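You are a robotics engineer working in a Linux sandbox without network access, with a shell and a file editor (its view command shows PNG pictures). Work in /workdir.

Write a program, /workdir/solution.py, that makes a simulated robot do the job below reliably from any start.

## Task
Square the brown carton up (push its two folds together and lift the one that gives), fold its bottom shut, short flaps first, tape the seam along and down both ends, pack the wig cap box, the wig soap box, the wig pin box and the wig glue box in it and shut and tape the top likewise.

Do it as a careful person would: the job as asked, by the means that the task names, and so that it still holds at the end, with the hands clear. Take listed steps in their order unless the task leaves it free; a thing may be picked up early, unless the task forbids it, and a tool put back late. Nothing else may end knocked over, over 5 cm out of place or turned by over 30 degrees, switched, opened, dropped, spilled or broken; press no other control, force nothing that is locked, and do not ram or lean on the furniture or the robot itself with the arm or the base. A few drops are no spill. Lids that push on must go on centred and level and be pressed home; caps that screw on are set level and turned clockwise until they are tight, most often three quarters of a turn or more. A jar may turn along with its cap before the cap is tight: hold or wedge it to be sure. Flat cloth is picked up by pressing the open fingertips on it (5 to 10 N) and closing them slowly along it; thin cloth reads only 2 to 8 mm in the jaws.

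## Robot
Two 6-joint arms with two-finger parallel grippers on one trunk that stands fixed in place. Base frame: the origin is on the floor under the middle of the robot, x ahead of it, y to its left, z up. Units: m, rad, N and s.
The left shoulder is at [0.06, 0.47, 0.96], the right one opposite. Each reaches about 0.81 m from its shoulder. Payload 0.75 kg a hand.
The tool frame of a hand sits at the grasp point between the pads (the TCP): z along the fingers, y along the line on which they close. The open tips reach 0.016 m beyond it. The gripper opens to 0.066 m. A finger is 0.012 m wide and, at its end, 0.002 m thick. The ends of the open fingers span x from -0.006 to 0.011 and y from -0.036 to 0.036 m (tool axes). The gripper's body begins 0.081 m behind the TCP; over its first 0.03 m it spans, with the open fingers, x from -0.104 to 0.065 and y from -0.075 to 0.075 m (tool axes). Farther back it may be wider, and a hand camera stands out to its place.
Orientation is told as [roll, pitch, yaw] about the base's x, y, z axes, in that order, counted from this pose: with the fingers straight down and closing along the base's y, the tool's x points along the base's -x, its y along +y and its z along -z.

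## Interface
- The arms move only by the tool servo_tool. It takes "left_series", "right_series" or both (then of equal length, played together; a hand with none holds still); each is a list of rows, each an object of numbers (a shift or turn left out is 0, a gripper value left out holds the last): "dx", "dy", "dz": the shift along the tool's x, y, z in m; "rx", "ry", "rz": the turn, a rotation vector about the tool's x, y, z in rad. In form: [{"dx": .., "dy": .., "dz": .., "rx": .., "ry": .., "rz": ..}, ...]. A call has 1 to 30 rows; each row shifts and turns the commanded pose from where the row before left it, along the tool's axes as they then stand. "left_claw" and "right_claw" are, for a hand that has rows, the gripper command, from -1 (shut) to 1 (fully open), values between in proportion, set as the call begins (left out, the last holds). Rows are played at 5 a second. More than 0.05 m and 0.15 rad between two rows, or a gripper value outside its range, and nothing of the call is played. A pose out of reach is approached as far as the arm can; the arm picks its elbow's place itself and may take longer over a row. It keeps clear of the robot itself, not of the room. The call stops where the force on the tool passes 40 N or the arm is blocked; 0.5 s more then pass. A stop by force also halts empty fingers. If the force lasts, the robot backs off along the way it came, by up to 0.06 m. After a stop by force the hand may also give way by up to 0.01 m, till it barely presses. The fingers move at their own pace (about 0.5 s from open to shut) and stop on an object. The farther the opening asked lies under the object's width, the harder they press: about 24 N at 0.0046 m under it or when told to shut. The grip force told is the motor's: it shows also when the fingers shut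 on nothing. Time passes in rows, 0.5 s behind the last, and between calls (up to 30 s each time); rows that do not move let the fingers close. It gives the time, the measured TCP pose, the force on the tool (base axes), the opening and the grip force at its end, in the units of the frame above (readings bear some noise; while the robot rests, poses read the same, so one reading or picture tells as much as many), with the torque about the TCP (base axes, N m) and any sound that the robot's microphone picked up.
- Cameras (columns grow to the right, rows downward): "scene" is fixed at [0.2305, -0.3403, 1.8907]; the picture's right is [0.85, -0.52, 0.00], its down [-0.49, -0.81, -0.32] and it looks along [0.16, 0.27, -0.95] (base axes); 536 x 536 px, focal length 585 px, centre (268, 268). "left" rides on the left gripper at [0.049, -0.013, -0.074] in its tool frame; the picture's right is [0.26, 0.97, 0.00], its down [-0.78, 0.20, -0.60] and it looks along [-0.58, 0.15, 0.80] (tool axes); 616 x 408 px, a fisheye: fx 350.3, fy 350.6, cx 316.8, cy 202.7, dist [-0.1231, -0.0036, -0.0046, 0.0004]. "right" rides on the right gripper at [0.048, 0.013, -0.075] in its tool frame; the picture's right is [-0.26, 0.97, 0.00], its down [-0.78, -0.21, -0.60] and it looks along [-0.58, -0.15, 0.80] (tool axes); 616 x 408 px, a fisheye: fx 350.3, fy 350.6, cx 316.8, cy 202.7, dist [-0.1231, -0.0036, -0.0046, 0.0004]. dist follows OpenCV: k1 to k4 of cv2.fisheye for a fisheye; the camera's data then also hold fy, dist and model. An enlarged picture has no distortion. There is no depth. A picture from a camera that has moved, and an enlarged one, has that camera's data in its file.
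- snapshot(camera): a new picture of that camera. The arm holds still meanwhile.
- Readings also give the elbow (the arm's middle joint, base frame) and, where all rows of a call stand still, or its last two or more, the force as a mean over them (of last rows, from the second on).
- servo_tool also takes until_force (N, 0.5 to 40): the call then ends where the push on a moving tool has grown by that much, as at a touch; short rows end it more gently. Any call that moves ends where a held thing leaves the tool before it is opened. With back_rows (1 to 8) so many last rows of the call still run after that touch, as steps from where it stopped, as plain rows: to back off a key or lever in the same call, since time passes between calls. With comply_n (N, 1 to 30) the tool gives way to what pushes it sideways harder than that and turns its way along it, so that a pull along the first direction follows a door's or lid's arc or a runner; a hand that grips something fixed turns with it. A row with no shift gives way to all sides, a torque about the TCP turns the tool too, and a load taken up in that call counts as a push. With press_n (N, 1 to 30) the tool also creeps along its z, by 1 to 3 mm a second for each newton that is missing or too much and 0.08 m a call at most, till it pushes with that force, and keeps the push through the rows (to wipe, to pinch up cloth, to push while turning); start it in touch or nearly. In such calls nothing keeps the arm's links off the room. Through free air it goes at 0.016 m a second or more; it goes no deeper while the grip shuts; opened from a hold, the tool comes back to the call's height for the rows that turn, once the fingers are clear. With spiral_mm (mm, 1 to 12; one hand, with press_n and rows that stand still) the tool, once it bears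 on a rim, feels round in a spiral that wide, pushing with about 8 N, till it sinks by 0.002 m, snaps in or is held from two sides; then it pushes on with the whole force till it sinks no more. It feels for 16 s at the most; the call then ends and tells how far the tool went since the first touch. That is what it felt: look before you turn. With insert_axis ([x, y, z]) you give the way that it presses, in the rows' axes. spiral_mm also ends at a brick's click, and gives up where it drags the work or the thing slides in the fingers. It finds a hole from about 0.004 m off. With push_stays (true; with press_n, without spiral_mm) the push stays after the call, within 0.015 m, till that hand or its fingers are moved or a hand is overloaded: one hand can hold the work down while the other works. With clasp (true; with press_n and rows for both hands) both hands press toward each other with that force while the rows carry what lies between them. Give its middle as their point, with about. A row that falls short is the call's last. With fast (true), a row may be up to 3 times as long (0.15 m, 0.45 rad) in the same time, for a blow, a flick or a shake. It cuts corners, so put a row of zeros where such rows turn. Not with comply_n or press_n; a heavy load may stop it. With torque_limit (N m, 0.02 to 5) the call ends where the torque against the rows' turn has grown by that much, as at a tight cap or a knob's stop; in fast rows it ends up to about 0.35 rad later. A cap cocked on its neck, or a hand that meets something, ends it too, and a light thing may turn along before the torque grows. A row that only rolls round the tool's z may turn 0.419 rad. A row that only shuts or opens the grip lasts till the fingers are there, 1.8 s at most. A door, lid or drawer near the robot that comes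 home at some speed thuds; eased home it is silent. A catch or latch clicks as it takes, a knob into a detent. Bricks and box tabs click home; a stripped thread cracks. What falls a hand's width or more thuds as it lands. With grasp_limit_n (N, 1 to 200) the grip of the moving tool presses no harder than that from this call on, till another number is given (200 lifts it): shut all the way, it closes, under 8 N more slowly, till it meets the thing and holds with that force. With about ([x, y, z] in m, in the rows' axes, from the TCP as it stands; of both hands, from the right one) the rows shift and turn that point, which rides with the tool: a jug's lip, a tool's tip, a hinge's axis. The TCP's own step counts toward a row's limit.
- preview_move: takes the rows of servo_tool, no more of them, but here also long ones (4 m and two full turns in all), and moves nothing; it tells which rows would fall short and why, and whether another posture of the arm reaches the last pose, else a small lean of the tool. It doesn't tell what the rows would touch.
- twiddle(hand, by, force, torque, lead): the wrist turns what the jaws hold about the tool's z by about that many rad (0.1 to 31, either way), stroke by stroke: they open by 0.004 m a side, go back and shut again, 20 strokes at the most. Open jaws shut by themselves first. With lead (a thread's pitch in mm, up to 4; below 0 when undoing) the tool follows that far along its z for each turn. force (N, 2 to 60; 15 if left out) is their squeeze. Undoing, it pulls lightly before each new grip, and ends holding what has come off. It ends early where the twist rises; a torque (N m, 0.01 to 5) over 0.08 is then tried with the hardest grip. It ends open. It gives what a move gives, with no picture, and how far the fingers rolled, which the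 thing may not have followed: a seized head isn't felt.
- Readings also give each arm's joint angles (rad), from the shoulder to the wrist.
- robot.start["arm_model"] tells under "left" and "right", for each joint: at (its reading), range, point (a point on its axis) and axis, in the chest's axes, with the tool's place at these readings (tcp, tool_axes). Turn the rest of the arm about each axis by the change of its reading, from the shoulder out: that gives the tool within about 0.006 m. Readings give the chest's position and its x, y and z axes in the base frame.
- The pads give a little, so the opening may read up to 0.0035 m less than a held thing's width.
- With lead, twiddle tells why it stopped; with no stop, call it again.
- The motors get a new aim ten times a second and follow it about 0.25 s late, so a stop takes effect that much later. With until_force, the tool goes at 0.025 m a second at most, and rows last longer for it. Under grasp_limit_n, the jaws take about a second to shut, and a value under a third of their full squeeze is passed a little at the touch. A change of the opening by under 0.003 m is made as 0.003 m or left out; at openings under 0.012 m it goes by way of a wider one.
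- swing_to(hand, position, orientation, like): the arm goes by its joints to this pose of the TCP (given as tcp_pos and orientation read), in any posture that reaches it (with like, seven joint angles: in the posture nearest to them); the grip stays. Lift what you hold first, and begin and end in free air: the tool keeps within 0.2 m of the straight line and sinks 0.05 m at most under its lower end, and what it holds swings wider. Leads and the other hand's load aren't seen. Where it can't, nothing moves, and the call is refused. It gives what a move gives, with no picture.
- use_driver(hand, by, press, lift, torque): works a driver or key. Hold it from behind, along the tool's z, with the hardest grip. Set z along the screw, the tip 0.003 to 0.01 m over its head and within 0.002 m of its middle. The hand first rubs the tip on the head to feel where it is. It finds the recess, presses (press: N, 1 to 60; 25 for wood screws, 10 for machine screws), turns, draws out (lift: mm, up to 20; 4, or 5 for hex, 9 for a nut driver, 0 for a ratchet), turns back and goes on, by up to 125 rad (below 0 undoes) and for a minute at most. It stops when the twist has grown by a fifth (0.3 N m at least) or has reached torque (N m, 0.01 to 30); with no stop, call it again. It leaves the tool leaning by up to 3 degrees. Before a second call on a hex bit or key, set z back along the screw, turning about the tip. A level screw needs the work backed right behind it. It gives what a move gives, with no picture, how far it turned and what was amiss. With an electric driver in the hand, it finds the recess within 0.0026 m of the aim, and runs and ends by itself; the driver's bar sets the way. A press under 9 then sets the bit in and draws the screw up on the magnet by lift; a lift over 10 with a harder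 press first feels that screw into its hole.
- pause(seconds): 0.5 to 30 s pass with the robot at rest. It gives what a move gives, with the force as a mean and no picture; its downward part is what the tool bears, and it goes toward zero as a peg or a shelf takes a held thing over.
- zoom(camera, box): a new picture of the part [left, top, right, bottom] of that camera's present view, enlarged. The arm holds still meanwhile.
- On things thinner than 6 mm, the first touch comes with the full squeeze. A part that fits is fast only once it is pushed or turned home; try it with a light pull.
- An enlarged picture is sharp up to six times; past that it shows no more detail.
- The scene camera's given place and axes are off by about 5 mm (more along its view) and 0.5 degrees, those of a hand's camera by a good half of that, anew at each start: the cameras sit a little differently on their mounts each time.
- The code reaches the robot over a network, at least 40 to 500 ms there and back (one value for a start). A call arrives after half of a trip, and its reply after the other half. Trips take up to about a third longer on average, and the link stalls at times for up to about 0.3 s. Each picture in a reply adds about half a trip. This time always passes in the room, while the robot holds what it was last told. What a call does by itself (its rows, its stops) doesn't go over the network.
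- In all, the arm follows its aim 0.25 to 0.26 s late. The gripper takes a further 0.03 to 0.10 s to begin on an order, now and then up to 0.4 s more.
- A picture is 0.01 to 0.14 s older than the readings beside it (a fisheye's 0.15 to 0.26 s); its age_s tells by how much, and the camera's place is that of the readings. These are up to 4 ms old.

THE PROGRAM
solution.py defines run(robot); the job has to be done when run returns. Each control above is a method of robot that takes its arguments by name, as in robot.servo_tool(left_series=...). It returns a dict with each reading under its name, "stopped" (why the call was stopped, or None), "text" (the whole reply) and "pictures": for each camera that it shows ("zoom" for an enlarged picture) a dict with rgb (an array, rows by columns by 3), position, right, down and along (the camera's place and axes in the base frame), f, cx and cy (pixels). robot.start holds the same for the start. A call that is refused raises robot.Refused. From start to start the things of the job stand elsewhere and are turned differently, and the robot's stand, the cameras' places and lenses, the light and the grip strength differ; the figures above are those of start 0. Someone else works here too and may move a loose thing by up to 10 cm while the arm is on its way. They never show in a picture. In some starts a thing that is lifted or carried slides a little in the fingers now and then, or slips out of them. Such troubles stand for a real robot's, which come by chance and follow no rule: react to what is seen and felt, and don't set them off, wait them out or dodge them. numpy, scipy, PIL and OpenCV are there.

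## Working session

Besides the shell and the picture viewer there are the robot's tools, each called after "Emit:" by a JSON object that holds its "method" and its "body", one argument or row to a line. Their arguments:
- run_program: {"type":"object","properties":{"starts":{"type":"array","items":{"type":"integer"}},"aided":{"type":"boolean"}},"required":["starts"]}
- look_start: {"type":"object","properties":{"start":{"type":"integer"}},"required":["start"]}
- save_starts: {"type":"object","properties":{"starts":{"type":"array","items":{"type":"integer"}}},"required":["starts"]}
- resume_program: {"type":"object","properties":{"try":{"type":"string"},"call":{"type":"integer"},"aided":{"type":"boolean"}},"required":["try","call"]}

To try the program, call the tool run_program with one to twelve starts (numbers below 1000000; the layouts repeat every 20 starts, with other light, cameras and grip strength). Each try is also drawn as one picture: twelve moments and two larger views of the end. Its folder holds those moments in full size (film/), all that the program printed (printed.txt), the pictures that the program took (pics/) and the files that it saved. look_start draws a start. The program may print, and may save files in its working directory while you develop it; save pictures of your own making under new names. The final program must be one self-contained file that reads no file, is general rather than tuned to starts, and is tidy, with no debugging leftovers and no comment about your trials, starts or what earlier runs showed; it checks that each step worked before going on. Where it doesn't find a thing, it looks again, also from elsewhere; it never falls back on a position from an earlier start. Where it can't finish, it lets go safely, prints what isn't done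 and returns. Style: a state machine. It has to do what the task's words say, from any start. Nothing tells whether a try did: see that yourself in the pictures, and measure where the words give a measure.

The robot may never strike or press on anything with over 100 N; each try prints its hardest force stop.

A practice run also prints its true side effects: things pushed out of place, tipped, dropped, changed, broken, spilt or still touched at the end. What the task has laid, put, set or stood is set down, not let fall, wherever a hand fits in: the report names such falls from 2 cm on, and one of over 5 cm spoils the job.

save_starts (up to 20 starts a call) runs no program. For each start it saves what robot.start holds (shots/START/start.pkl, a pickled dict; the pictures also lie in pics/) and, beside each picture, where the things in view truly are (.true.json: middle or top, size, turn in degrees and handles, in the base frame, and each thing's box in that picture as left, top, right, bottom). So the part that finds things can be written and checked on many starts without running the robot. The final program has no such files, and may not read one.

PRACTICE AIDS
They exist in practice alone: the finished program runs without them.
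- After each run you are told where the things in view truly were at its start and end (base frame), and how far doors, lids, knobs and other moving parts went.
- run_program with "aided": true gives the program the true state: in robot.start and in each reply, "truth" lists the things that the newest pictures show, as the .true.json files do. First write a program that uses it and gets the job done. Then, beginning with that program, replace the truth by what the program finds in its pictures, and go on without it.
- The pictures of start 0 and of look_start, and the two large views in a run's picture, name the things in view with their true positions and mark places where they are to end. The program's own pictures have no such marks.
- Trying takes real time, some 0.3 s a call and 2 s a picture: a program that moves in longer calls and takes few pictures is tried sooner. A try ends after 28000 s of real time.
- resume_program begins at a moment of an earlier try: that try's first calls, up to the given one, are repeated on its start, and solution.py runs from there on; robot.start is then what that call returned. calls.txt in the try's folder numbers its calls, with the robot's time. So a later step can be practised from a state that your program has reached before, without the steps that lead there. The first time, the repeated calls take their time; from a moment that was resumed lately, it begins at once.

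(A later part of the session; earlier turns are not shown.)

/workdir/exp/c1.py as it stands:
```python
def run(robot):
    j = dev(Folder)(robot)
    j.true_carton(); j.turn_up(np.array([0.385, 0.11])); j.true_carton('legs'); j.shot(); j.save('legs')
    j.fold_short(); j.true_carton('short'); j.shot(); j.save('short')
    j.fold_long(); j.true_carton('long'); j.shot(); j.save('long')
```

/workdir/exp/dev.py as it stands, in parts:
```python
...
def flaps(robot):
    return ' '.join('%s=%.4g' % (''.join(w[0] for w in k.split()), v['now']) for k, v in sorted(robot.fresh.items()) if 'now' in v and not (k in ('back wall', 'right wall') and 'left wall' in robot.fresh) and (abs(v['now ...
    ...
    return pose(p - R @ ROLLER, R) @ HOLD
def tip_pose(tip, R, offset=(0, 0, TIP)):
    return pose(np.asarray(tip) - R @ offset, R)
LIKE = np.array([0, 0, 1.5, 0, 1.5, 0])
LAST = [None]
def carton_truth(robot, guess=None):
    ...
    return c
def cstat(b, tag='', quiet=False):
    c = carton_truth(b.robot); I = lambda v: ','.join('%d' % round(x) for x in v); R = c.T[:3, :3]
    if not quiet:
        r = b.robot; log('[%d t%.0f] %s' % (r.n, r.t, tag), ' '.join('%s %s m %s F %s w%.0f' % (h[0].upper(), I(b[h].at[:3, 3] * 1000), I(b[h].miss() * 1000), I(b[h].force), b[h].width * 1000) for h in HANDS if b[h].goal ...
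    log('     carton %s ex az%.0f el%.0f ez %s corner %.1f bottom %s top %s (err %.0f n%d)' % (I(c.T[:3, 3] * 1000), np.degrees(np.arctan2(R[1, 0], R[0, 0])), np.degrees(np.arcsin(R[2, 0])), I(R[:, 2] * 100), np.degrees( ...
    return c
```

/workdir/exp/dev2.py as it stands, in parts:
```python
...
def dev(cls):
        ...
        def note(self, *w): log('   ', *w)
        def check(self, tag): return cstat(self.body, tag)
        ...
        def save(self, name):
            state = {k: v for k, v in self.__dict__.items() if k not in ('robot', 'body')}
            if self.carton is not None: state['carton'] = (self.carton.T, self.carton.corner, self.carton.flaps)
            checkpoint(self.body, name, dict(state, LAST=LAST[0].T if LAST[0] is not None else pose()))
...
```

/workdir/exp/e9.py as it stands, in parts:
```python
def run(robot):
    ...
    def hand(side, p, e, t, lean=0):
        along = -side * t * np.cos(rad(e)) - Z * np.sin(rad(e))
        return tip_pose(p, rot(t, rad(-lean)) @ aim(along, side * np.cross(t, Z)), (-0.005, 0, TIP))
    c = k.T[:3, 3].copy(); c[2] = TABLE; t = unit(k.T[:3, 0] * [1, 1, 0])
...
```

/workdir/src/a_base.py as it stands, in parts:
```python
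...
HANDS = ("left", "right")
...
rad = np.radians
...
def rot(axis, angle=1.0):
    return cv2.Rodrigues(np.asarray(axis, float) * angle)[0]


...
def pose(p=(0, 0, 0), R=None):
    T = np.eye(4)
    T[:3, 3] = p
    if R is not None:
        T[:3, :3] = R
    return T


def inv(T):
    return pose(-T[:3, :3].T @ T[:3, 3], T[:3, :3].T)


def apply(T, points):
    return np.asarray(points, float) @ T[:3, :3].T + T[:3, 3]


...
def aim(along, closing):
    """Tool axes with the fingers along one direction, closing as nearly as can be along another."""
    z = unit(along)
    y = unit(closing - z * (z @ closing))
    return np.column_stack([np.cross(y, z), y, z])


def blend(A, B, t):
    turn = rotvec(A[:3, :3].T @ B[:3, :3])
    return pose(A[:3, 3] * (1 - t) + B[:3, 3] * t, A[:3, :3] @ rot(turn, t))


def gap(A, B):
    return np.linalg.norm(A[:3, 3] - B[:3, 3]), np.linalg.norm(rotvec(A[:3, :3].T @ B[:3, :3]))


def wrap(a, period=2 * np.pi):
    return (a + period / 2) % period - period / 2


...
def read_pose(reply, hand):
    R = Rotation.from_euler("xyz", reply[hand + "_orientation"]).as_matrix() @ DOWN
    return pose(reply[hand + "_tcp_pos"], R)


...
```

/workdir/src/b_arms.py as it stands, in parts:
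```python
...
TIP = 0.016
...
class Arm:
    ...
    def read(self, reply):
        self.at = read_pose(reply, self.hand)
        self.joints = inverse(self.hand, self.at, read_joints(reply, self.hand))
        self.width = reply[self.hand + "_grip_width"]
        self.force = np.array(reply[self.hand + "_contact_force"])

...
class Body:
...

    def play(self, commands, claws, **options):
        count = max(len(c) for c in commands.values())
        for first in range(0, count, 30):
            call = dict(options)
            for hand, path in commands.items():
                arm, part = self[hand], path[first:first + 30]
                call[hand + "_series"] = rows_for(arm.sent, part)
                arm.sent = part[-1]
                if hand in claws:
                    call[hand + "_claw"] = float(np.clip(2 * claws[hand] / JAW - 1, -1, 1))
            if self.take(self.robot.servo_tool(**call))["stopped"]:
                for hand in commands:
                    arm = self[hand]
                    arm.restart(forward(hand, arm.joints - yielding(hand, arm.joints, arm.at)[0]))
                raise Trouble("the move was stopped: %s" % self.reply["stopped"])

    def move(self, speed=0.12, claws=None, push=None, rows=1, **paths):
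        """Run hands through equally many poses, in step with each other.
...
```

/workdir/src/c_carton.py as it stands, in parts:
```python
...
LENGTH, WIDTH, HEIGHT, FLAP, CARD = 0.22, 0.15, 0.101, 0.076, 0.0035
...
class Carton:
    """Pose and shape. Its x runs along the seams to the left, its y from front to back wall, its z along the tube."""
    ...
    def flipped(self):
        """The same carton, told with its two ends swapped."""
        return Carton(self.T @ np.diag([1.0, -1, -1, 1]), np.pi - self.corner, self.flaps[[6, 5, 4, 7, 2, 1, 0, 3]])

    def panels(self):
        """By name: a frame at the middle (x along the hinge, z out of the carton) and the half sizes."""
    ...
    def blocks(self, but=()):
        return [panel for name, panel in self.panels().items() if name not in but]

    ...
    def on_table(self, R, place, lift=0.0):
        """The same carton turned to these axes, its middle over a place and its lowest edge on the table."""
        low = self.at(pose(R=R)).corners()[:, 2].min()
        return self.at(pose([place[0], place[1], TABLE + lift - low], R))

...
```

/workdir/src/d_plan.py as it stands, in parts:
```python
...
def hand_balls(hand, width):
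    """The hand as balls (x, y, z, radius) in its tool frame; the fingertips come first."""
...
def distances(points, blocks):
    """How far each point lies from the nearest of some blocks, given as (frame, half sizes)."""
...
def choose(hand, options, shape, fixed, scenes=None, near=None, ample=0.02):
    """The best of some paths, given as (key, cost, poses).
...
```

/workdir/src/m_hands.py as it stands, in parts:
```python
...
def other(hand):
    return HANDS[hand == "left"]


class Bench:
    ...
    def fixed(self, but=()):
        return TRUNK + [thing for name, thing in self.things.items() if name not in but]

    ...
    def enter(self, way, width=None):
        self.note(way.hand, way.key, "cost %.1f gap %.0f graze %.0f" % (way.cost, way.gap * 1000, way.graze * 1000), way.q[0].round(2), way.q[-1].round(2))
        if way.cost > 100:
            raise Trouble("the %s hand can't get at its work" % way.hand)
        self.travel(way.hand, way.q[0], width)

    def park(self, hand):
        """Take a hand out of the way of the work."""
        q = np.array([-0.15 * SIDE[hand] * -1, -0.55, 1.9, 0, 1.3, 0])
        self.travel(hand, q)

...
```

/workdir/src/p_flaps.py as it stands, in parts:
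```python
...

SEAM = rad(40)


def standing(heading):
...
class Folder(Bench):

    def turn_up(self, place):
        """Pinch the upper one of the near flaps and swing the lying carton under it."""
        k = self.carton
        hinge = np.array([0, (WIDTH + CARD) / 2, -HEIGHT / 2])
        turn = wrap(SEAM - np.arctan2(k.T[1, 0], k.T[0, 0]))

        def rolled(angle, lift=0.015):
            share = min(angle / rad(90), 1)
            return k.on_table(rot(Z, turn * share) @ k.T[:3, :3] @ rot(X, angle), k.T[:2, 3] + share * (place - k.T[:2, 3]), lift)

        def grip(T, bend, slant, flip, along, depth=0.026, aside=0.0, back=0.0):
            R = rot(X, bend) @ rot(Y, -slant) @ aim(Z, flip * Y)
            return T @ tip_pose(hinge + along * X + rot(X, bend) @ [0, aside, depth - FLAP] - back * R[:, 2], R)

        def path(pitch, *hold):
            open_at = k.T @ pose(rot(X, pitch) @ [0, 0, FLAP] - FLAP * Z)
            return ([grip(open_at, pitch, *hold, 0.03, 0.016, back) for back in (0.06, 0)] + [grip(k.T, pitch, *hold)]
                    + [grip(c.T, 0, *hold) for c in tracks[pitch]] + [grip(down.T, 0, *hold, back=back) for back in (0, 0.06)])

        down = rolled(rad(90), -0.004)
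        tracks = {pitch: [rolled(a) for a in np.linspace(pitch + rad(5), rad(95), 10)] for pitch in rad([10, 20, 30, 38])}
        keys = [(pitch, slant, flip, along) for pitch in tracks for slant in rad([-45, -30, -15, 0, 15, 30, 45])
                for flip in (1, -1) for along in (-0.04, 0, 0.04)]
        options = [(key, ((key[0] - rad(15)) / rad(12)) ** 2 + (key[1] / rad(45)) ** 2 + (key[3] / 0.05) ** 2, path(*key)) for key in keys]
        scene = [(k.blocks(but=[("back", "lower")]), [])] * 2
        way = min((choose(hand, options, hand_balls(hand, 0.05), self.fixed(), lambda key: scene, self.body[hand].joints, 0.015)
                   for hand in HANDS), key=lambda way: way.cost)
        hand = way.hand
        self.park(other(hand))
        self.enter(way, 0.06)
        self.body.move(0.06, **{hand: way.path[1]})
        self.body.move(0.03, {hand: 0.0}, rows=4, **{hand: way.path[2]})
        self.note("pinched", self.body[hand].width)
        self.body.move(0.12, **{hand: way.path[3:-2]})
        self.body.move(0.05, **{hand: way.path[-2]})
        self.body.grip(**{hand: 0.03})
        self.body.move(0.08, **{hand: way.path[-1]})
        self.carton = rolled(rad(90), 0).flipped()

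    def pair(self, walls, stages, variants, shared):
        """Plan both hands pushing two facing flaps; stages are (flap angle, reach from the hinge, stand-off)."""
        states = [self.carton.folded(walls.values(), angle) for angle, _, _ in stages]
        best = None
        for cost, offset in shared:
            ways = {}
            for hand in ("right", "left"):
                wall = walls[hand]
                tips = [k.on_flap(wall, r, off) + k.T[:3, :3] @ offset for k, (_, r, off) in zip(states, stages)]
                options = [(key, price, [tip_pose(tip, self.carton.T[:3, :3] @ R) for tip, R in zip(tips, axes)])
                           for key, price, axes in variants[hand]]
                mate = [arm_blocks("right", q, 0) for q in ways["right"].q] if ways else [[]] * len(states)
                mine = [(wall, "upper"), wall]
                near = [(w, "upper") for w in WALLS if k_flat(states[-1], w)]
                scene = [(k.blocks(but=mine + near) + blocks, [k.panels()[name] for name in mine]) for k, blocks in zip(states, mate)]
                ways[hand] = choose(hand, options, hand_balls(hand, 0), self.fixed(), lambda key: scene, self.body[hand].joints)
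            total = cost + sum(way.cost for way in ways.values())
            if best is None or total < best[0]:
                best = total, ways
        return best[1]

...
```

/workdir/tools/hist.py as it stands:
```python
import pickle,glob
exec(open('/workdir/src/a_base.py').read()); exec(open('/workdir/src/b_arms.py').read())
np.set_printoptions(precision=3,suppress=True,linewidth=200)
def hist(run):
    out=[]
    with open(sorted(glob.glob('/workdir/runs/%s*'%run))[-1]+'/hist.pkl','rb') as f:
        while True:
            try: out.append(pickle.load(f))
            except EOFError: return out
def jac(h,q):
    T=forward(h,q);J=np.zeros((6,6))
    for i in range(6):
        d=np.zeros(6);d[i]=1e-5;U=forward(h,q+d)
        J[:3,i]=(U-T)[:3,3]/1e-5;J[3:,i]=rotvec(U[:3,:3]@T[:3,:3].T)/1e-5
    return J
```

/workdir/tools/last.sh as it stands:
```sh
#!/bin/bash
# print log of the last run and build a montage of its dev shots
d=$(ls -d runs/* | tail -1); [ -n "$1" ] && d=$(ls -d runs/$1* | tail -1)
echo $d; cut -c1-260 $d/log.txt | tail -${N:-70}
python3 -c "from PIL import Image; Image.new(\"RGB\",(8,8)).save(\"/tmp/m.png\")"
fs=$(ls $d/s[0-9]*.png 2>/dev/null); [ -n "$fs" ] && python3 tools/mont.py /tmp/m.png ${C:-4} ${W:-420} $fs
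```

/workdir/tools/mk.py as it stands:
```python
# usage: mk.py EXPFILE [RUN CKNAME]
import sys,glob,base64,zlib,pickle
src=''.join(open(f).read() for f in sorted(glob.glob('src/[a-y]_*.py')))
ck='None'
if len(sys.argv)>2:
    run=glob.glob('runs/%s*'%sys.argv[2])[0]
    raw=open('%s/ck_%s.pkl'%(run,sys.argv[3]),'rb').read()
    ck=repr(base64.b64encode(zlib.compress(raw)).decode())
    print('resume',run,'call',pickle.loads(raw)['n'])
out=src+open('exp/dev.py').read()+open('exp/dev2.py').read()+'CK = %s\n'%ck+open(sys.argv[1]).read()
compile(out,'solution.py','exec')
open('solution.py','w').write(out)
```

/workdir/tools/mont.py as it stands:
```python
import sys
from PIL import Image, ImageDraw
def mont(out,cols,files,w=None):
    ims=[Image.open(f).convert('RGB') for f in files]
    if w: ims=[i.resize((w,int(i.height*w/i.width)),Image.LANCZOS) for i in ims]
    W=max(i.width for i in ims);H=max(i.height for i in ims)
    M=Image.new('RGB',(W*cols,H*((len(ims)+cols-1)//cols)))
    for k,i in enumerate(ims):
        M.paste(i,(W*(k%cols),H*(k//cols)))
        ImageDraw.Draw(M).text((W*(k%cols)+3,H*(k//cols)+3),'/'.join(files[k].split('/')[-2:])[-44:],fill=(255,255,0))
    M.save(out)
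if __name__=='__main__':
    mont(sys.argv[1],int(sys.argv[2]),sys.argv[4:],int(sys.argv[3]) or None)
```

```bash
cd /workdir
python3 - <<'EOF'
import re
s=open('src/b_arms.py').read()
s=s.replace('''    def play(self, commands, claws, **options):
        count = max(len(c) for c in commands.values())
''','''    def play(self, commands, claws, **options):
        """Send commanded poses as rows, with more rows put in where a step is too long for one."""
        legs = {hand: list(zip([self[hand].sent] + path, path)) for hand, path in commands.items()}
        parts = [int(max(max(d / 0.045, a / 0.14) for d, a in (gap(*leg) for leg in step))) + 1 for step in zip(*legs.values())]
        commands = {hand: [blend(A, B, (k + 1) / n) for (A, B), n in zip(legs[hand], parts) for k in range(n)] for hand in legs}
        count = sum(parts)
''')
open('src/b_arms.py','w').write(s)
s=open('src/p_flaps.py').read()
a=s.index('    def turn_up'); b=s.index('    def pair')
s=s[:a]+'''    def turn_up(self, place):
        """Pinch the upper one of the near flaps, swing the lying carton under it and tip it onto its far flaps."""
        k = self.carton
        hinge, foot = np.array([0, (WIDTH + CARD) / 2, -HEIGHT / 2]), np.array([0, -WIDTH / 2 - CARD, HEIGHT / 2 + FLAP])
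        turn = wrap(SEAM - np.arctan2(k.T[1, 0], k.T[0, 0]))
        stood = k.on_table(rot(Z, turn) @ k.T[:3, :3] @ rot(X, np.pi / 2), place)

        def rolled(angle, lift):
            share = np.clip(angle / HANGING, 0, 1)
            R = rot(Z, turn * share) @ k.T[:3, :3] @ rot(X, angle)
            edge = apply(k.T, foot) * (1 - share) + apply(stood.T, foot) * share
            return pose(edge - R @ foot + lift * Z, R)

        def grip(T, bend, slant, flip, along, depth=0.026, aside=0.0, back=0.0):
            R = rot(X, bend) @ rot(Y, -slant) @ aim(Z, flip * Y)
            return T @ tip_pose(hinge + along * X + rot(X, bend) @ [0, aside, depth - FLAP] - back * R[:, 2], R)

        def path(pitch, *hold):
            open_at = k.T @ pose(rot(X, pitch) @ [0, 0, FLAP] - FLAP * Z)
            swing = [grip(rolled(s * HANGING, 0.025 * min(3 * s, 1)), pitch + s * (rad(30) - pitch), *hold) for s in np.linspace(0, 1, 8)]
            tip = [grip(rolled(rad(a), lift), rad(bend), *hold) for a, bend, lift in ((72, 24, 0.008), (81, 15, 0.002), (90, 5, -0.002))]
            return ([grip(open_at, pitch, *hold, 0.03, 0.016, back) for back in (0.06, 0)] + swing + tip
                    + [grip(stood.T, rad(5), *hold, back=0.06)])

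        keys = [(pitch, slant, flip, along) for pitch in rad([10, 20, 30, 38]) for slant in rad([-45, -30, -15, 0, 15, 30, 45])
                for flip in (1, -1) for along in (-0.04, 0, 0.04)]
        options = [(key, ((key[0] - rad(15)) / rad(12)) ** 2 + (key[1] / rad(45)) ** 2 + (key[3] / 0.05) ** 2, path(*key)) for key in keys]
        scene = [(k.blocks(but=[("back", "lower")]), [])] * 2
        way = min((choose(hand, options, hand_balls(hand, 0.05), self.fixed(), lambda key: scene, self.body[hand].joints, 0.015)
                   for hand in HANDS), key=lambda way: way.cost)
        hand = way.hand
        self.park(other(hand))
        self.enter(way, 0.06)
        self.body.move(0.06, **{hand: way.path[1]})
        self.body.move(0.03, {hand: 0.0}, rows=4, **{hand: way.path[2]})
        self.note("pinched", self.body[hand].width)
        self.body.move(0.12, **{hand: way.path[3:-4]})
        self.check("hanging")
        self.body.move(0.08, **{hand: way.path[-4:-1]})
        self.check("down")
        self.body.grip(**{hand: 0.03})
        self.body.move(0.08, **{hand: way.path[-1]})
        self.carton = stood.flipped()

'''+s[b:]
s=s.replace("SEAM = rad(40)\n","SEAM = rad(40)\nHANGING = rad(62)\n")
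open('src/p_flaps.py','w').write(s)
s=open('exp/dev.py').read()
a=s.index('def tip_pose'); b=s.index('LIKE =')
s=s[:a]+s[b:]
open('exp/dev.py','w').write(s)
EOF
sed -i 's/(-0.005, 0, TIP))$/-0.005)/' exp/e9.py; grep -n "tip_pose" exp/e9.py
python3 tools/mk.py exp/c1.py 027 square
```

```text
6:        return tip_pose(p, rot(t, rad(-lean)) @ aim(along, side * np.cross(t, Z)), -0.005)
resume runs/027_start9 call 37
```

Emit:
{"method": "resume_program", "body": {
  "try": "027_start9",
  "call": 37,
  "aided": true
}}

```text
start 9: the program crashed; ended at 135 s after 33 calls; force stops 1, the hardest at 40 N; side effects: carton back bottom is still touched; carton front bottom is still touched; picture: runs/045_start9/film.png
truly, at the start (base frame, m): brown carton middle [0.4, 0.165, 0.742], turned -90.0 degrees; wig cap box middle [0.278, -0.202, 0.761], turned -97.0 degrees; brown carton inside top [0.355, 0.165, 0.818], turned -90.0 degrees; wig soap box middle [0.364, -0.209, 0.76], turned -95.0 degrees; wig pin box middle [0.446, -0.216, 0.758], turned -94.0 degrees; wig glue box middle [0.517, -0.222, 0.759], turned -92.0 degrees; brown carton left bottom flap middle [0.315, 0.2, 0.748], turned to 0.0 degrees (shut 90.0, open 0.0); brown carton front bottom flap middle [0.311, 0.165, 0.742], turned to 0.0 degrees (shut 90.0, open 0.0); brown carton left wall middle [0.4, 0.2, 0.748], turned to 2.0 degrees (shut 90.0, open 0.0); brown carton back bottom flap middle [0.311, 0.015, 0.751], turned to 0.0 degrees (shut 90.0, open 0.0); order tray middle [0.398, -0.212, 0.745], turned -95.0 degrees; brown carton back wall middle [0.4, 0.015, 0.751], turned to 178.0 degrees (shut 90.0, open 0.0); brown carton left top flap middle [0.485, 0.2, 0.748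], turned to 0.0 degrees (shut 90.0, open 0.0); brown carton front top flap middle [0.489, 0.165, 0.742], turned to 0.0 degrees (shut 90.0, open 0.0); brown carton back top flap middle [0.489, 0.015, 0.751], turned to 0.0 degrees (shut 90.0, open 0.0); red tape gun middle [0.401, 0.418, 0.773], turned -4.0 degrees
truly, at the end (base frame, m): brown carton middle [0.365, 0.152, 0.869], turned -134.0 degrees; wig cap box middle [0.278, -0.202, 0.761], turned -97.0 degrees; brown carton inside top [0.421, 0.098, 0.911], turned -134.0 degrees; wig soap box middle [0.364, -0.209, 0.76], turned -95.0 degrees; wig pin box middle [0.446, -0.216, 0.758], turned -94.0 degrees; wig glue box middle [0.517, -0.222, 0.759], turned -92.0 degrees; brown carton front bottom flap middle [0.371, 0.146, 0.957], turned to 9.5 degrees (shut 90.0, open 0.0); brown carton back bottom flap middle [0.46, 0.054, 0.949], turned to 30.7 degrees (shut 90.0, open 0.0); brown carton back wall middle [0.472, 0.042, 0.865], turned to 91.5 degrees (shut 90.0, open 0.0); brown carton right bottom flap middle [0.369, 0.043, 0.914], turned to 89.7 degrees (shut 90.0, open 0.0); brown carton left bottom flap middle [0.471, 0.15, 0.919], turned to 82.2 degrees (shut 90.0, open 0.0); brown carton front top flap middle [0.363, 0.154, 0.78], turned to -0.9 degrees (shut 90.0, open 0.0); brown carton left wall middle [0.497, 0.177, 0.867], turned to 88.5 degrees (shut 90.0, open 0.0); brown carton back top flap middle [0.465, 0.049, 0.777], turned to 12.4 degrees (shut 90.0, open 0.0); brown carton left top flap middle [0.495, 0.178, 0.782], turned to 0.5 degrees (shut 90.0, open 0.0); carton leaflet middle [0.741, 0.1, 0.873], turned -86.0 degrees
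truly, parts that move: brown carton left bottom flap turns from 90 (shut) to 0 (open) degrees: 0 at the start, 0 to 134.6 on the way, 82.2 at the end; brown carton front bottom flap turns from 90 (shut) to 0 (open) degrees: 0 at the start, 0 to 9.5 on the way, 9.5 at the end; brown carton left wall turns from 90 (shut) to 0 (open) degrees: 2 at the start, 2 to 92.3 on the way, 88.5 at the end; brown carton back bottom flap turns from 90 (shut) to 0 (open) degrees: 0 at the start, -24.4 to 31.8 on the way, 30.7 at the end; brown carton back wall turns from 90 (shut) to 0 (open) degrees: 178 at the start, 87.7 to 178 on the way, 91.5 at the end; brown carton left top flap turns from 90 (shut) to 0 (open) degrees: 0 at the start, 0 to 0.5 on the way, 0.5 at the end; brown carton front top flap turns from 90 (shut) to 0 (open) degrees: 0 at the start, -0.9 to 3.9 on the way, -0.9 at the end; brown carton back top flap turns from 90 (shut) to 0 (open) degrees: 0 at the start, 0 to 12.8 on the way, 12.4 at the end
Traceback (most recent call last):
  File "solution.py", line 901, in run
    j.fold_long(); j.true_carton('long'); j.shot(); j.save('long')
    ~~~~~~~~~~~^^
  File "solution.py", line 736, in fold_long
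    self.body.move(0.06, **{hand: way.path[3:] for hand, way in ways.items()})
    ~~~~~~~~~~~~~~^^^^^^^^^^^^^^^^^^^^^^^^^^^^^^^^^^^^^^^^^^^^^^^^^^^^^^^^^^^^
  File "solution.py", line 281, in move
    self.play(commands, claws or {})
    ~~~~~~~~~^^^^^^^^^^^^^^^^^^^^^^^
  File "solution.py", line 249, in play
    raise Trouble("the move was stopped: %s" % self.reply["stopped"])
<run_path>.Trouble: the move was stopped: stopped in row 8 (right hand): the force on the tool passed its limit at 40 N (the readings are from after the stop); the commanded pose is now the measured one
```

```bash
cd /workdir; C=3 W=500 tools/last.sh
```

```text
runs/045_start9
[38 t74]  L 400,237,852 m 1,0,1 F 8,-5,-8 w0 R 400,-108,938 m 0,1,-2 F 15,11,-4 w0
     carton 398,77,819 ex az86 el0 ez 100,-7,0 corner 92.3 bottom 0,0,0,0 top 0,0,0,0 (err 1 n9)
    travel left 1.5 2
    right (np.float64(0.6632251157578453), np.float64(-0.7853981633974483), -1, -0.04) cost 10.2 gap 7 graze inf [ 1.34  0.27  2.14 -2.16  0.56  1.41] [ 1.04  0.21  1.63 -0.35  0.56  0.6 ]
    travel right 1.5 2
    pinched 0.0032
[45 t91] hanging L 340,512,1134 m -1,1,4 F 4,1,-2 w0 R 330,95,1052 m -1,1,-3 F 8,30,5 w2
     carton 316,176,920 ex az43 el-1 ez 13,-17,-98 corner 90.0 bottom 1,0,-10,0 top 1,0,0,0 (err 1 n10)
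[46 t94] down L 340,512,1134 m -1,1,4 F 4,1,-1 w0 R 397,16,983 m -1,2,7 F 9,19,5 w2
     carton 373,112,867 ex az43 el-0 ez 0,0,-100 corner 89.7 bottom 1,0,-2,0 top 1,0,2,0 (err 1 n10)
[49 t97] legs L 340,512,1135 m -1,1,5 F 3,0,0 w0 R 368,-16,1020 m 0,0,-1 F 11,17,0 w30
     carton 373,112,866 ex az43 el-0 ez 0,0,-100 corner 89.7 bottom 1,0,-6,0 top 1,0,2,0 (err 1 n10)
== checkpoint legs 51
    right (0, 1) cost 4.2 gap 10 graze 2 [ 1.21  0.11  1.62 -0.34  0.88  2.18] [ 1.07  0.81  0.87 -0.01  1.43  1.89]
    travel right 1.5 2
    left (-20, 1) cost 3.7 gap 17 graze -1 [-0.3   0.64  0.85 -0.7   1.68  0.56] [-0.64  0.42  1.59 -0.14  0.8   0.27]
    travel left 0.5 2
[58 t111] short pushed L 459,141,904 m -3,-7,11 F 2,-4,7 w0 R 337,24,899 m 2,2,5 F -13,-24,0 w0
     carton 376,113,866 ex az43 el0 ez 0,0,-100 corner 89.8 bottom 1,132,-6,149 top 1,0,3,0 (err 1 n10)
[61 t122] short L 483,166,1020 m 1,0,0 F -20,8,-6 w0 R 314,4,1022 m -1,1,0 F 9,20,4 w0
     carton 375,113,866 ex az43 el0 ez 0,0,-100 corner 89.8 bottom 1,80,-6,90 top 1,0,2,0 (err 1 n10)
== checkpoint short 63
    right (24, -40, 90) cost 1.6 gap 19 graze 4 [0.71 0.48 1.22 0.79 0.81 1.4 ] [1.   0.62 1.31 0.34 0.46 1.72]
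    travel right 1.1 3
    left (12, 20, 90) cost 0.2 gap 21 graze 12 [-0.59 -0.31  2.06 -0.51  1.07  0.49] [-0.67  0.28  1.69 -0.43  1.05  0.37]
    travel left 0.6 2
  .. call 70 servo_tool ['stopped in row 8 (right hand): the force on the tool passed its limit at 40 N (the readings are from after the stop); the commanded pose is now the measured one']
```

View /tmp/m.png

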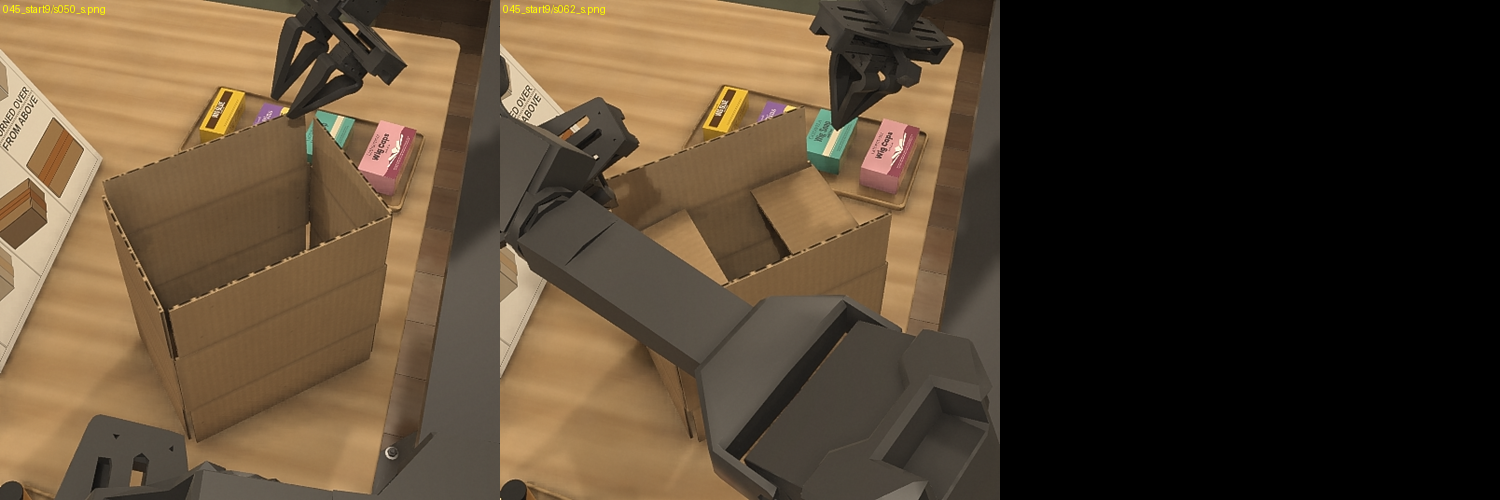

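```bash
cd /workdir
cat > /tmp/h45.py <<'EOF'
import sys
exec(open('/workdir/tools/hist.py').read())
exec(open('/workdir/src/c_carton.py').read()); exec(open('/workdir/src/d_plan.py').read())
src=open('/workdir/exp/dev.py').read()
exec(src[src.index('LAST = [None]'):src.index('def cstat')])
class R: pass
r=R(); r.truth={}
LAST[0]=Carton(pose([.398,.077,.819],np.column_stack([Y,Z,X])))
for n,k,rep,arms in hist(sys.argv[1]):
    r.fresh={t['name'].replace('brown carton ',''):t for t in rep.get('truth',[])}; r.truth.update(r.fresh)
    if not r.fresh or 'right_tcp_pos' not in rep: continue
    c=carton_truth(r).flipped()
    if not int(sys.argv[2])<=n<=int(sys.argv[3]): continue
    print(n,k,np.degrees(c.flaps[4:]).round())
    for h in HANDS:
        A=read_pose(rep,h); loc=inv(c.T)@A; G=inv(c.T)@arms[h]['goal']
        B=hand_balls(h,0); P=apply(A,B[:,:3]); out=[]
        for name,p in c.panels().items():
            d=distances(P,[p])-B[:,3]; i=d.argmin()
            if d[i]<0.015: out.append('%s %.0f@%s'%(name,d[i]*1000,(B[i,:3]*1000).round()))
        print('  ',h,(apply(loc,[0,0,TIP])*1000).round(),'goal',(apply(G,[0,0,TIP])*1000).round(),'z',loc[:3,2].round(2),'x',loc[:3,0].round(2),out)
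EOF
python3 /tmp/h45.py 045 56 60; python3 tools/mont.py /tmp/m.png 3 640 runs/045_start9/film/0[678]*
```

```text
56 servo_tool [-6.  0.  1. -0.]
   left [153. -41. 160.] goal [154. -40. 158.] z [-0.57 -0.29 -0.77] x [-0.    0.94 -0.35] []
   right [-154.  -40.  158.] goal [-153.  -40.  159.] z [ 0.57  0.   -0.82] x [-0.  1. -0.] []
57 servo_tool [-6.  0.  1.  0.]
   left [116. -41. 102.] goal [115. -40. 102.] z [-0.58 -0.28 -0.77] x [-0.    0.94 -0.34] ["('left', 'upper') 1@[ 3. -0. 13.]"]
   right [-117.  -39.  101.] goal [-116.  -40.  102.] z [ 0.57  0.   -0.82] x [0. 1. 0.] ["('right', 'upper') 2@[-3.  0. 13.]"]
58 servo_tool [ -6. 132.   1. 149.]
   left [ 79. -42.  22.] goal [ 86. -39.  11.] z [-0.05 -0.36 -0.93] x [ 0.01  0.93 -0.36] ['left 12@[ 10.  13. -26.]', "('left', 'upper') -0@[ 3.  0. 13.]"]
   right [-89. -39.  16.] goal [-92. -38.  12.] z [ 0.05  0.01 -1.  ] x [0.01 1.   0.01] ["('front', 'upper') 14@[-18.  18. -64.]", 'right 6@[-10. -13. -26.]', "('right', 'upper') 1@[-3. -0. 13.]"]
59 pause [ -6. 135.   1. 149.]
   left [ 80. -42.  21.] goal [ 86. -40.  11.] z [-0.04 -0.36 -0.93] x [ 0.01  0.93 -0.36] ['left 11@[ 10.  13. -26.]', "('left', 'upper') -0@[ 3.  0. 13.]"]
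   right [-89. -39.  16.] goal [-92. -39.  12.] z [ 0.05  0.01 -1.  ] x [0.01 1.   0.01] ["('front', 'upper') 13@[-18.  18. -64.]", 'right 6@[-10. -13. -26.]', "('right', 'upper') 0@[-3. -0. 13.]"]
60 servo_tool [-6. 80.  1. 90.]
   left [107. -40. 141.] goal [107. -40. 141.] z [-0.48 -0.3  -0.83] x [ 0.    0.94 -0.34] []
   right [-111.  -38.  142.] goal [-111.  -39.  142.] z [ 0.48  0.   -0.88] x [0. 1. 0.] []
```

View /tmp/m.png

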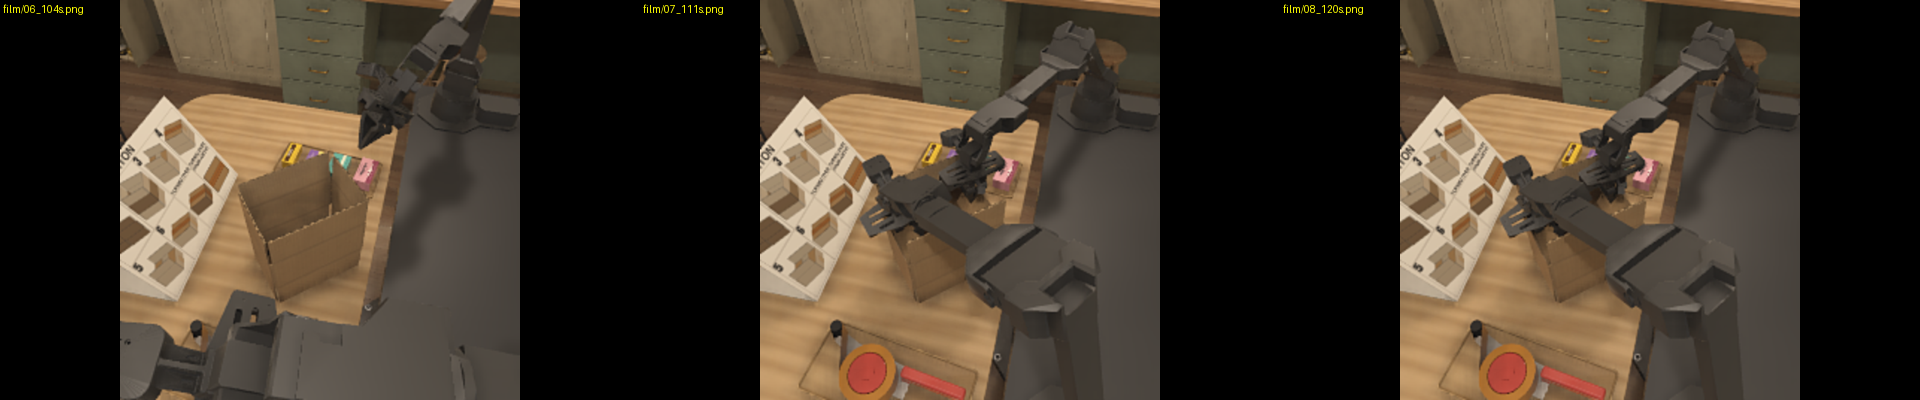

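```bash
cd /workdir; cut -c1-220 runs/042_start9/log.txt; cat exp/f3.py
```

```text
[87 t161]  L 379,222,1021 m 0,0,0 F -1,-1,-10 w0 R 386,-34,1020 m 1,2,0 F 16,18,4 w0
     carton 385,96,866 ex az93 el-0 ez 0,0,-100 corner 87.4 bottom 0,74,-8,79 top 1,0,1,0 (err 1 n10)
left (1, 20, 0.045) 1.4807703870014568 0.02064911437900445 [-0.6211  0.0495  1.8364 -0.208   0.7307 -0.4759] [-0.7712  0.2985  1.7993  0.3459  0.8313 -1.0292]
right (1, 20, 0.045) 3.188039165159961 0.021662862380910183 [0.9052 0.5472 1.0943 0.0537 0.9507 0.7574] [ 1.0011  0.8269  0.8801 -0.2986  1.2403  1.0202]
   transit left gap 36 1 [-0.62  0.05  1.84 -0.21  0.73 -0.48]
   transit right gap 33 1 [0.91 0.55 1.09 0.05 0.95 0.76]
[91 t170] short 120 L 419,168,912 m 0,-3,3 F -10,8,0 w0 R 428,26,911 m -1,2,2 F -16,-22,-1 w0
     carton 385,96,866 ex az93 el0 ez 0,0,-100 corner 87.4 bottom 0,117,-8,118 top 1,0,1,0 (err 1 n10)
[92 t171] short 135 L 419,174,905 m 0,-4,3 F -8,7,2 w0 R 428,20,905 m -1,3,4 F -9,-15,0 w0
     carton 385,96,866 ex az93 el0 ez 0,0,-100 corner 87.4 bottom 0,131,-8,128 top 1,0,1,0 (err 1 n10)
[93 t172] short 145 L 419,179,899 m 0,-4,3 F -8,8,2 w0 R 428,14,899 m -2,2,3 F -14,-23,0 w0
     carton 385,96,866 ex az93 el0 ez 0,0,-100 corner 87.4 bottom 0,142,-8,138 top 1,0,0,0 (err 1 n10)
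[94 t173] short 155 L 419,185,895 m 1,-4,3 F -9,9,2 w0 R 427,10,895 m -2,3,3 F -15,-23,0 w0
     carton 385,96,866 ex az93 el0 ez 0,0,-100 corner 87.4 bottom 0,152,-8,146 top 1,0,0,0 (err 1 n10)
[95 t174] short 165 L 419,185,894 m 0,-9,5 F 4,-11,9 w0 R 427,6,892 m -3,5,3 F 16,29,6 w0
     carton 384,96,866 ex az93 el0 ez 0,0,-100 corner 87.3 bottom 0,154,-8,152 top 1,0,0,0 (err 1 n10)
[98 t177] short 60 L 419,171,958 m 0,1,1 F 12,-11,-1 w0 R 431,24,958 m 1,-1,0 F 17,23,1 w0
     carton 384,98,866 ex az93 el-0 ez 0,0,-100 corner 87.4 bottom 0,93,-8,93 top 1,0,0,0 (err 1 n10)
[99 t180] short 160 L 419,187,895 m 0,-4,5 F -9,8,2 w0 R 428,6,893 m -1,3,3 F -15,-23,0 w0
     carton 384,97,866 ex az93 el0 ez 0,0,-100 corner 87.4 bottom 0,154,-8,153 top 1,0,0,0 (err 1 n10)
[100 t196]  L 419,187,895 m 0,-4,5 F -9,8,2 w0 R 428,6,893 m -1,3,3 F -15,-23,0 w0
     carton 384,97,866 ex az93 el-0 ez 0,0,-100 corner 87.4 bottom 0,154,-8,152 top 1,0,0,0 (err 1 n10)
[101 t198] short 60 L 419,169,959 m 0,-1,1 F 11,-11,-2 w0 R 430,25,958 m 0,0,1 F 17,23,2 w0
     carton 384,98,866 ex az93 el-0 ez 0,0,-100 corner 87.4 bottom 0,98,-8,98 top 1,0,0,0 (err 1 n10)
[102 t201] short 160 L 419,187,894 m 1,-4,4 F -10,8,1 w0 R 428,7,893 m -2,3,3 F -14,-22,0 w0
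     carton 384,98,866 ex az93 el-0 ez 0,0,-100 corner 87.4 bottom 0,154,-8,153 top 1,0,0,0 (err 1 n10)
[103 t232]  L 419,187,894 m 1,-4,4 F -10,8,1 w0 R 428,7,893 m -2,3,3 F -14,-22,0 w0
     carton 384,97,866 ex az93 el-0 ez 0,0,-100 corner 87.4 bottom 0,154,-8,153 top 1,0,0,0 (err 1 n10)
[104 t234] short 60 L 420,170,958 m 1,0,0 F 12,-10,-2 w0 R 431,25,958 m 1,0,0 F 17,24,3 w0
     carton 384,98,866 ex az93 el-0 ez 0,0,-100 corner 87.4 bottom 0,99,-8,99 top 1,0,0,0 (err 1 n10)
[106 t246]  L 415,229,1028 m -1,-1,1 F 0,-2,-8 w0 R 434,-35,1027 m 1,0,0 F 16,18,4 w0
     carton 384,98,866 ex az93 el-0 ez 0,0,-100 corner 87.4 bottom 0,99,-8,99 top 1,0,0,0 (err 1 n10)
== checkpoint short 108
def on_flap(K, wall, end, deg, r, off=0.0, s=0.0):
    k = Carton(K.T, K.corner, np.full(8, rad(deg))); P, h = k.panels()[wall, end]
    return apply(P, [s, r - FLAP / 2, CARD / 2 + off])
def run(robot):
    b, T0 = begin(robot); robot = b.robot
    robot.snapshot(camera='scene'); carton_truth(robot, T0); k = cstat(b); T = k.T; t = unit(T[:3, 0] * [1, 1, 0]); n = np.cross(Z, t)
    S = statics(robot); P = k.panels()
    def tool(h, deg, flip, tilt, s, off=0.002):
        lean = rad(np.interp(deg, (0, 90, 130, 160), (35, 20, 8, 0))); o = SIDE[h] * t; r = np.interp(deg, (90, 130), (0.055, 0.042))
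        return tip_pose(on_flap(k, h, 'bottom', deg, r, off) - s * n, rot(t, rad(-tilt)) @ aim(-Z * np.cos(lean) - o * np.sin(lean), flip * t))
    ways = {}
    for h in HANDS:
        opts = [((f, tilt, s), (s / 0.04) ** 2, [shifted(tool(h, 60, f, tilt, s, off=0.02), 0.02 * Z)] + [tool(h, d, f, tilt, s) for d in range(60, 161, 10)]) for f in (1, -1) for tilt in (-10, 0, 10, 20, 30) for s in (-0.015, 0, 0.015, 0.03, 0.045)]
        w = ways[h] = choose(h, opts, hand_balls(h, 0), S + [P['front', 'bottom'], P['back', 'bottom']], None, b[h].joints)
        log(h, w.key, w.cost, w.gap, w.q[0], w.q[-1])
    for h in HANDS: transit(b, h, ways[h].path[0], ways[h].q[0], S + list(P.values()))
    def go(a, c):
        b.move(0.06, **{h: [tool(h, d, *ways[h].key) for d in np.linspace(a, c, 4)[1:]] for h in HANDS}); cstat(b, 'short %d' % c)
    robot.snapshot(camera='scene')
    go(60, 120); go(120, 135); go(135, 145); go(145, 155); go(155, 165)
    shot(b, 's', k.T[:3, 3] + 0.05 * Z, 0.25); robot.snapshot(camera='scene')
    go(165, 60); go(60, 160)
    robot.pause(seconds=15); cstat(b)
    go(160, 60); go(60, 160)
    robot.pause(seconds=30); cstat(b)
    go(160, 60)
    b.move(**{h: shifted(b[h].goal, 0.07 * Z + 0.06 * SIDE[h] * t) for h in HANDS})
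    robot.pause(seconds=10); k = cstat(b)
    shot(b, 's', k.T[:3, 3] + 0.05 * Z, 0.25); robot.snapshot(camera='scene')
    checkpoint(b, 'short', k.T)
```

```bash
cd /workdir; cat > solution.py <<'EOF'
from PIL import Image
def run(robot):
    for c in ('left','right','scene'):
        Image.fromarray(robot.snapshot(camera=c)['pictures'][c]['rgb']).save('s001_%s.png'%c)
    Image.fromarray(robot.zoom(camera='scene',box=[130,170,370,410])['pictures']['zoom']['rgb']).save('s002_z.png')
    open('log.txt','w').write('')
EOF
```

```text
(no output)
```

Emit:
{"method": "resume_program", "body": {
  "try": "045_start9",
  "call": 58
}}

```text
start 9: the program ran to its end; ended at 113 s after 4 calls; force stops 0; side effects: carton left bottom is still touched; carton right bottom is still touched; picture: runs/046_start9/film.png
truly, at the start (base frame, m): brown carton middle [0.4, 0.165, 0.742], turned -90.0 degrees; wig cap box middle [0.278, -0.202, 0.761], turned -97.0 degrees; brown carton inside top [0.355, 0.165, 0.818], turned -90.0 degrees; wig soap box middle [0.364, -0.209, 0.76], turned -95.0 degrees; wig pin box middle [0.446, -0.216, 0.758], turned -94.0 degrees; wig glue box middle [0.517, -0.222, 0.759], turned -92.0 degrees; brown carton left bottom flap middle [0.315, 0.2, 0.748], turned to 0.0 degrees (shut 90.0, open 0.0); brown carton front bottom flap middle [0.311, 0.165, 0.742], turned to 0.0 degrees (shut 90.0, open 0.0); brown carton left wall middle [0.4, 0.2, 0.748], turned to 2.0 degrees (shut 90.0, open 0.0); brown carton back bottom flap middle [0.311, 0.015, 0.751], turned to 0.0 degrees (shut 90.0, open 0.0); order tray middle [0.398, -0.212, 0.745], turned -95.0 degrees; brown carton back wall middle [0.4, 0.015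, 0.751], turned to 178.0 degrees (shut 90.0, open 0.0); brown carton left top flap middle [0.485, 0.2, 0.748], turned to 0.0 degrees (shut 90.0, open 0.0); brown carton front top flap middle [0.489, 0.165, 0.742], turned to 0.0 degrees (shut 90.0, open 0.0); brown carton back top flap middle [0.489, 0.015, 0.751], turned to 0.0 degrees (shut 90.0, open 0.0); red tape gun middle [0.401, 0.418, 0.773], turned -4.0 degrees
truly, at the end (base frame, m): brown carton middle [0.323, 0.169, 0.866], turned -137.0 degrees; wig cap box middle [0.278, -0.202, 0.761], turned -97.0 degrees; brown carton inside top [0.376, 0.113, 0.911], turned -137.0 degrees; wig soap box middle [0.364, -0.209, 0.76], turned -95.0 degrees; wig pin box middle [0.446, -0.216, 0.758], turned -94.0 degrees; wig glue box middle [0.517, -0.222, 0.759], turned -92.0 degrees; brown carton right bottom flap middle [0.309, 0.05, 0.88], turned to 149.3 degrees (shut 90.0, open 0.0); brown carton left bottom flap middle [0.437, 0.171, 0.887], turned to 132.8 degrees (shut 90.0, open 0.0); brown carton right wall middle [0.294, 0.036, 0.866], turned to 89.8 degrees (shut 90.0, open 0.0); brown carton left wall middle [0.457, 0.19, 0.866], turned to 89.8 degrees (shut 90.0, open 0.0); brown carton back wall middle [0.428, 0.057, 0.866], turned to 90.2 degrees (shut 90.0, open 0.0); brown carton back bottom flap middle [0.431, 0.054, 0.955], turned to -6.2 degrees (shut 90.0, open 0.0); brown carton right top flap middle [0.294, 0.037, 0.782], turned to -0.0 degrees (shut 90.0, open 0.0); brown carton left top flap middle [0.457, 0.19, 0.782], turned to 0.0 degrees (shut 90.0, open 0.0); brown carton front bottom flap middle [0.323, 0.169, 0.955], turned to 0.7 degrees (shut 90.0, open 0.0); brown carton back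 top flap middle [0.427, 0.059, 0.778], turned to 2.7 degrees (shut 90.0, open 0.0)
truly, parts that move: brown carton left bottom flap turns from 90 (shut) to 0 (open) degrees: 0 at the start, 0 to 132.8 on the way, 132.8 at the end; brown carton front bottom flap turns from 90 (shut) to 0 (open) degrees: 0 at the start, 0 to 0.7 on the way, 0.7 at the end; brown carton left wall turns from 90 (shut) to 0 (open) degrees: 2 at the start, 2 to 92.3 on the way, 89.8 at the end; brown carton back bottom flap turns from 90 (shut) to 0 (open) degrees: 0 at the start, -24.4 to 0 on the way, -6.2 at the end; brown carton back wall turns from 90 (shut) to 0 (open) degrees: 178 at the start, 87.7 to 178 on the way, 90.2 at the end; brown carton left top flap turns from 90 (shut) to 0 (open) degrees: 0 at the start, 0 to 0 on the way, 0 at the end; brown carton front top flap turns from 90 (shut) to 0 (open) degrees: 0 at the start, -0.1 to 3.9 on the way, -0.1 at the end; brown carton back top flap turns from 90 (shut) to 0 (open) degrees: 0 at the start, 0 to 2.8 on the way, 2.7 at the end
```

```bash
cd /workdir; C=2 W=800 tools/last.sh
```

```text
runs/046_start9
```

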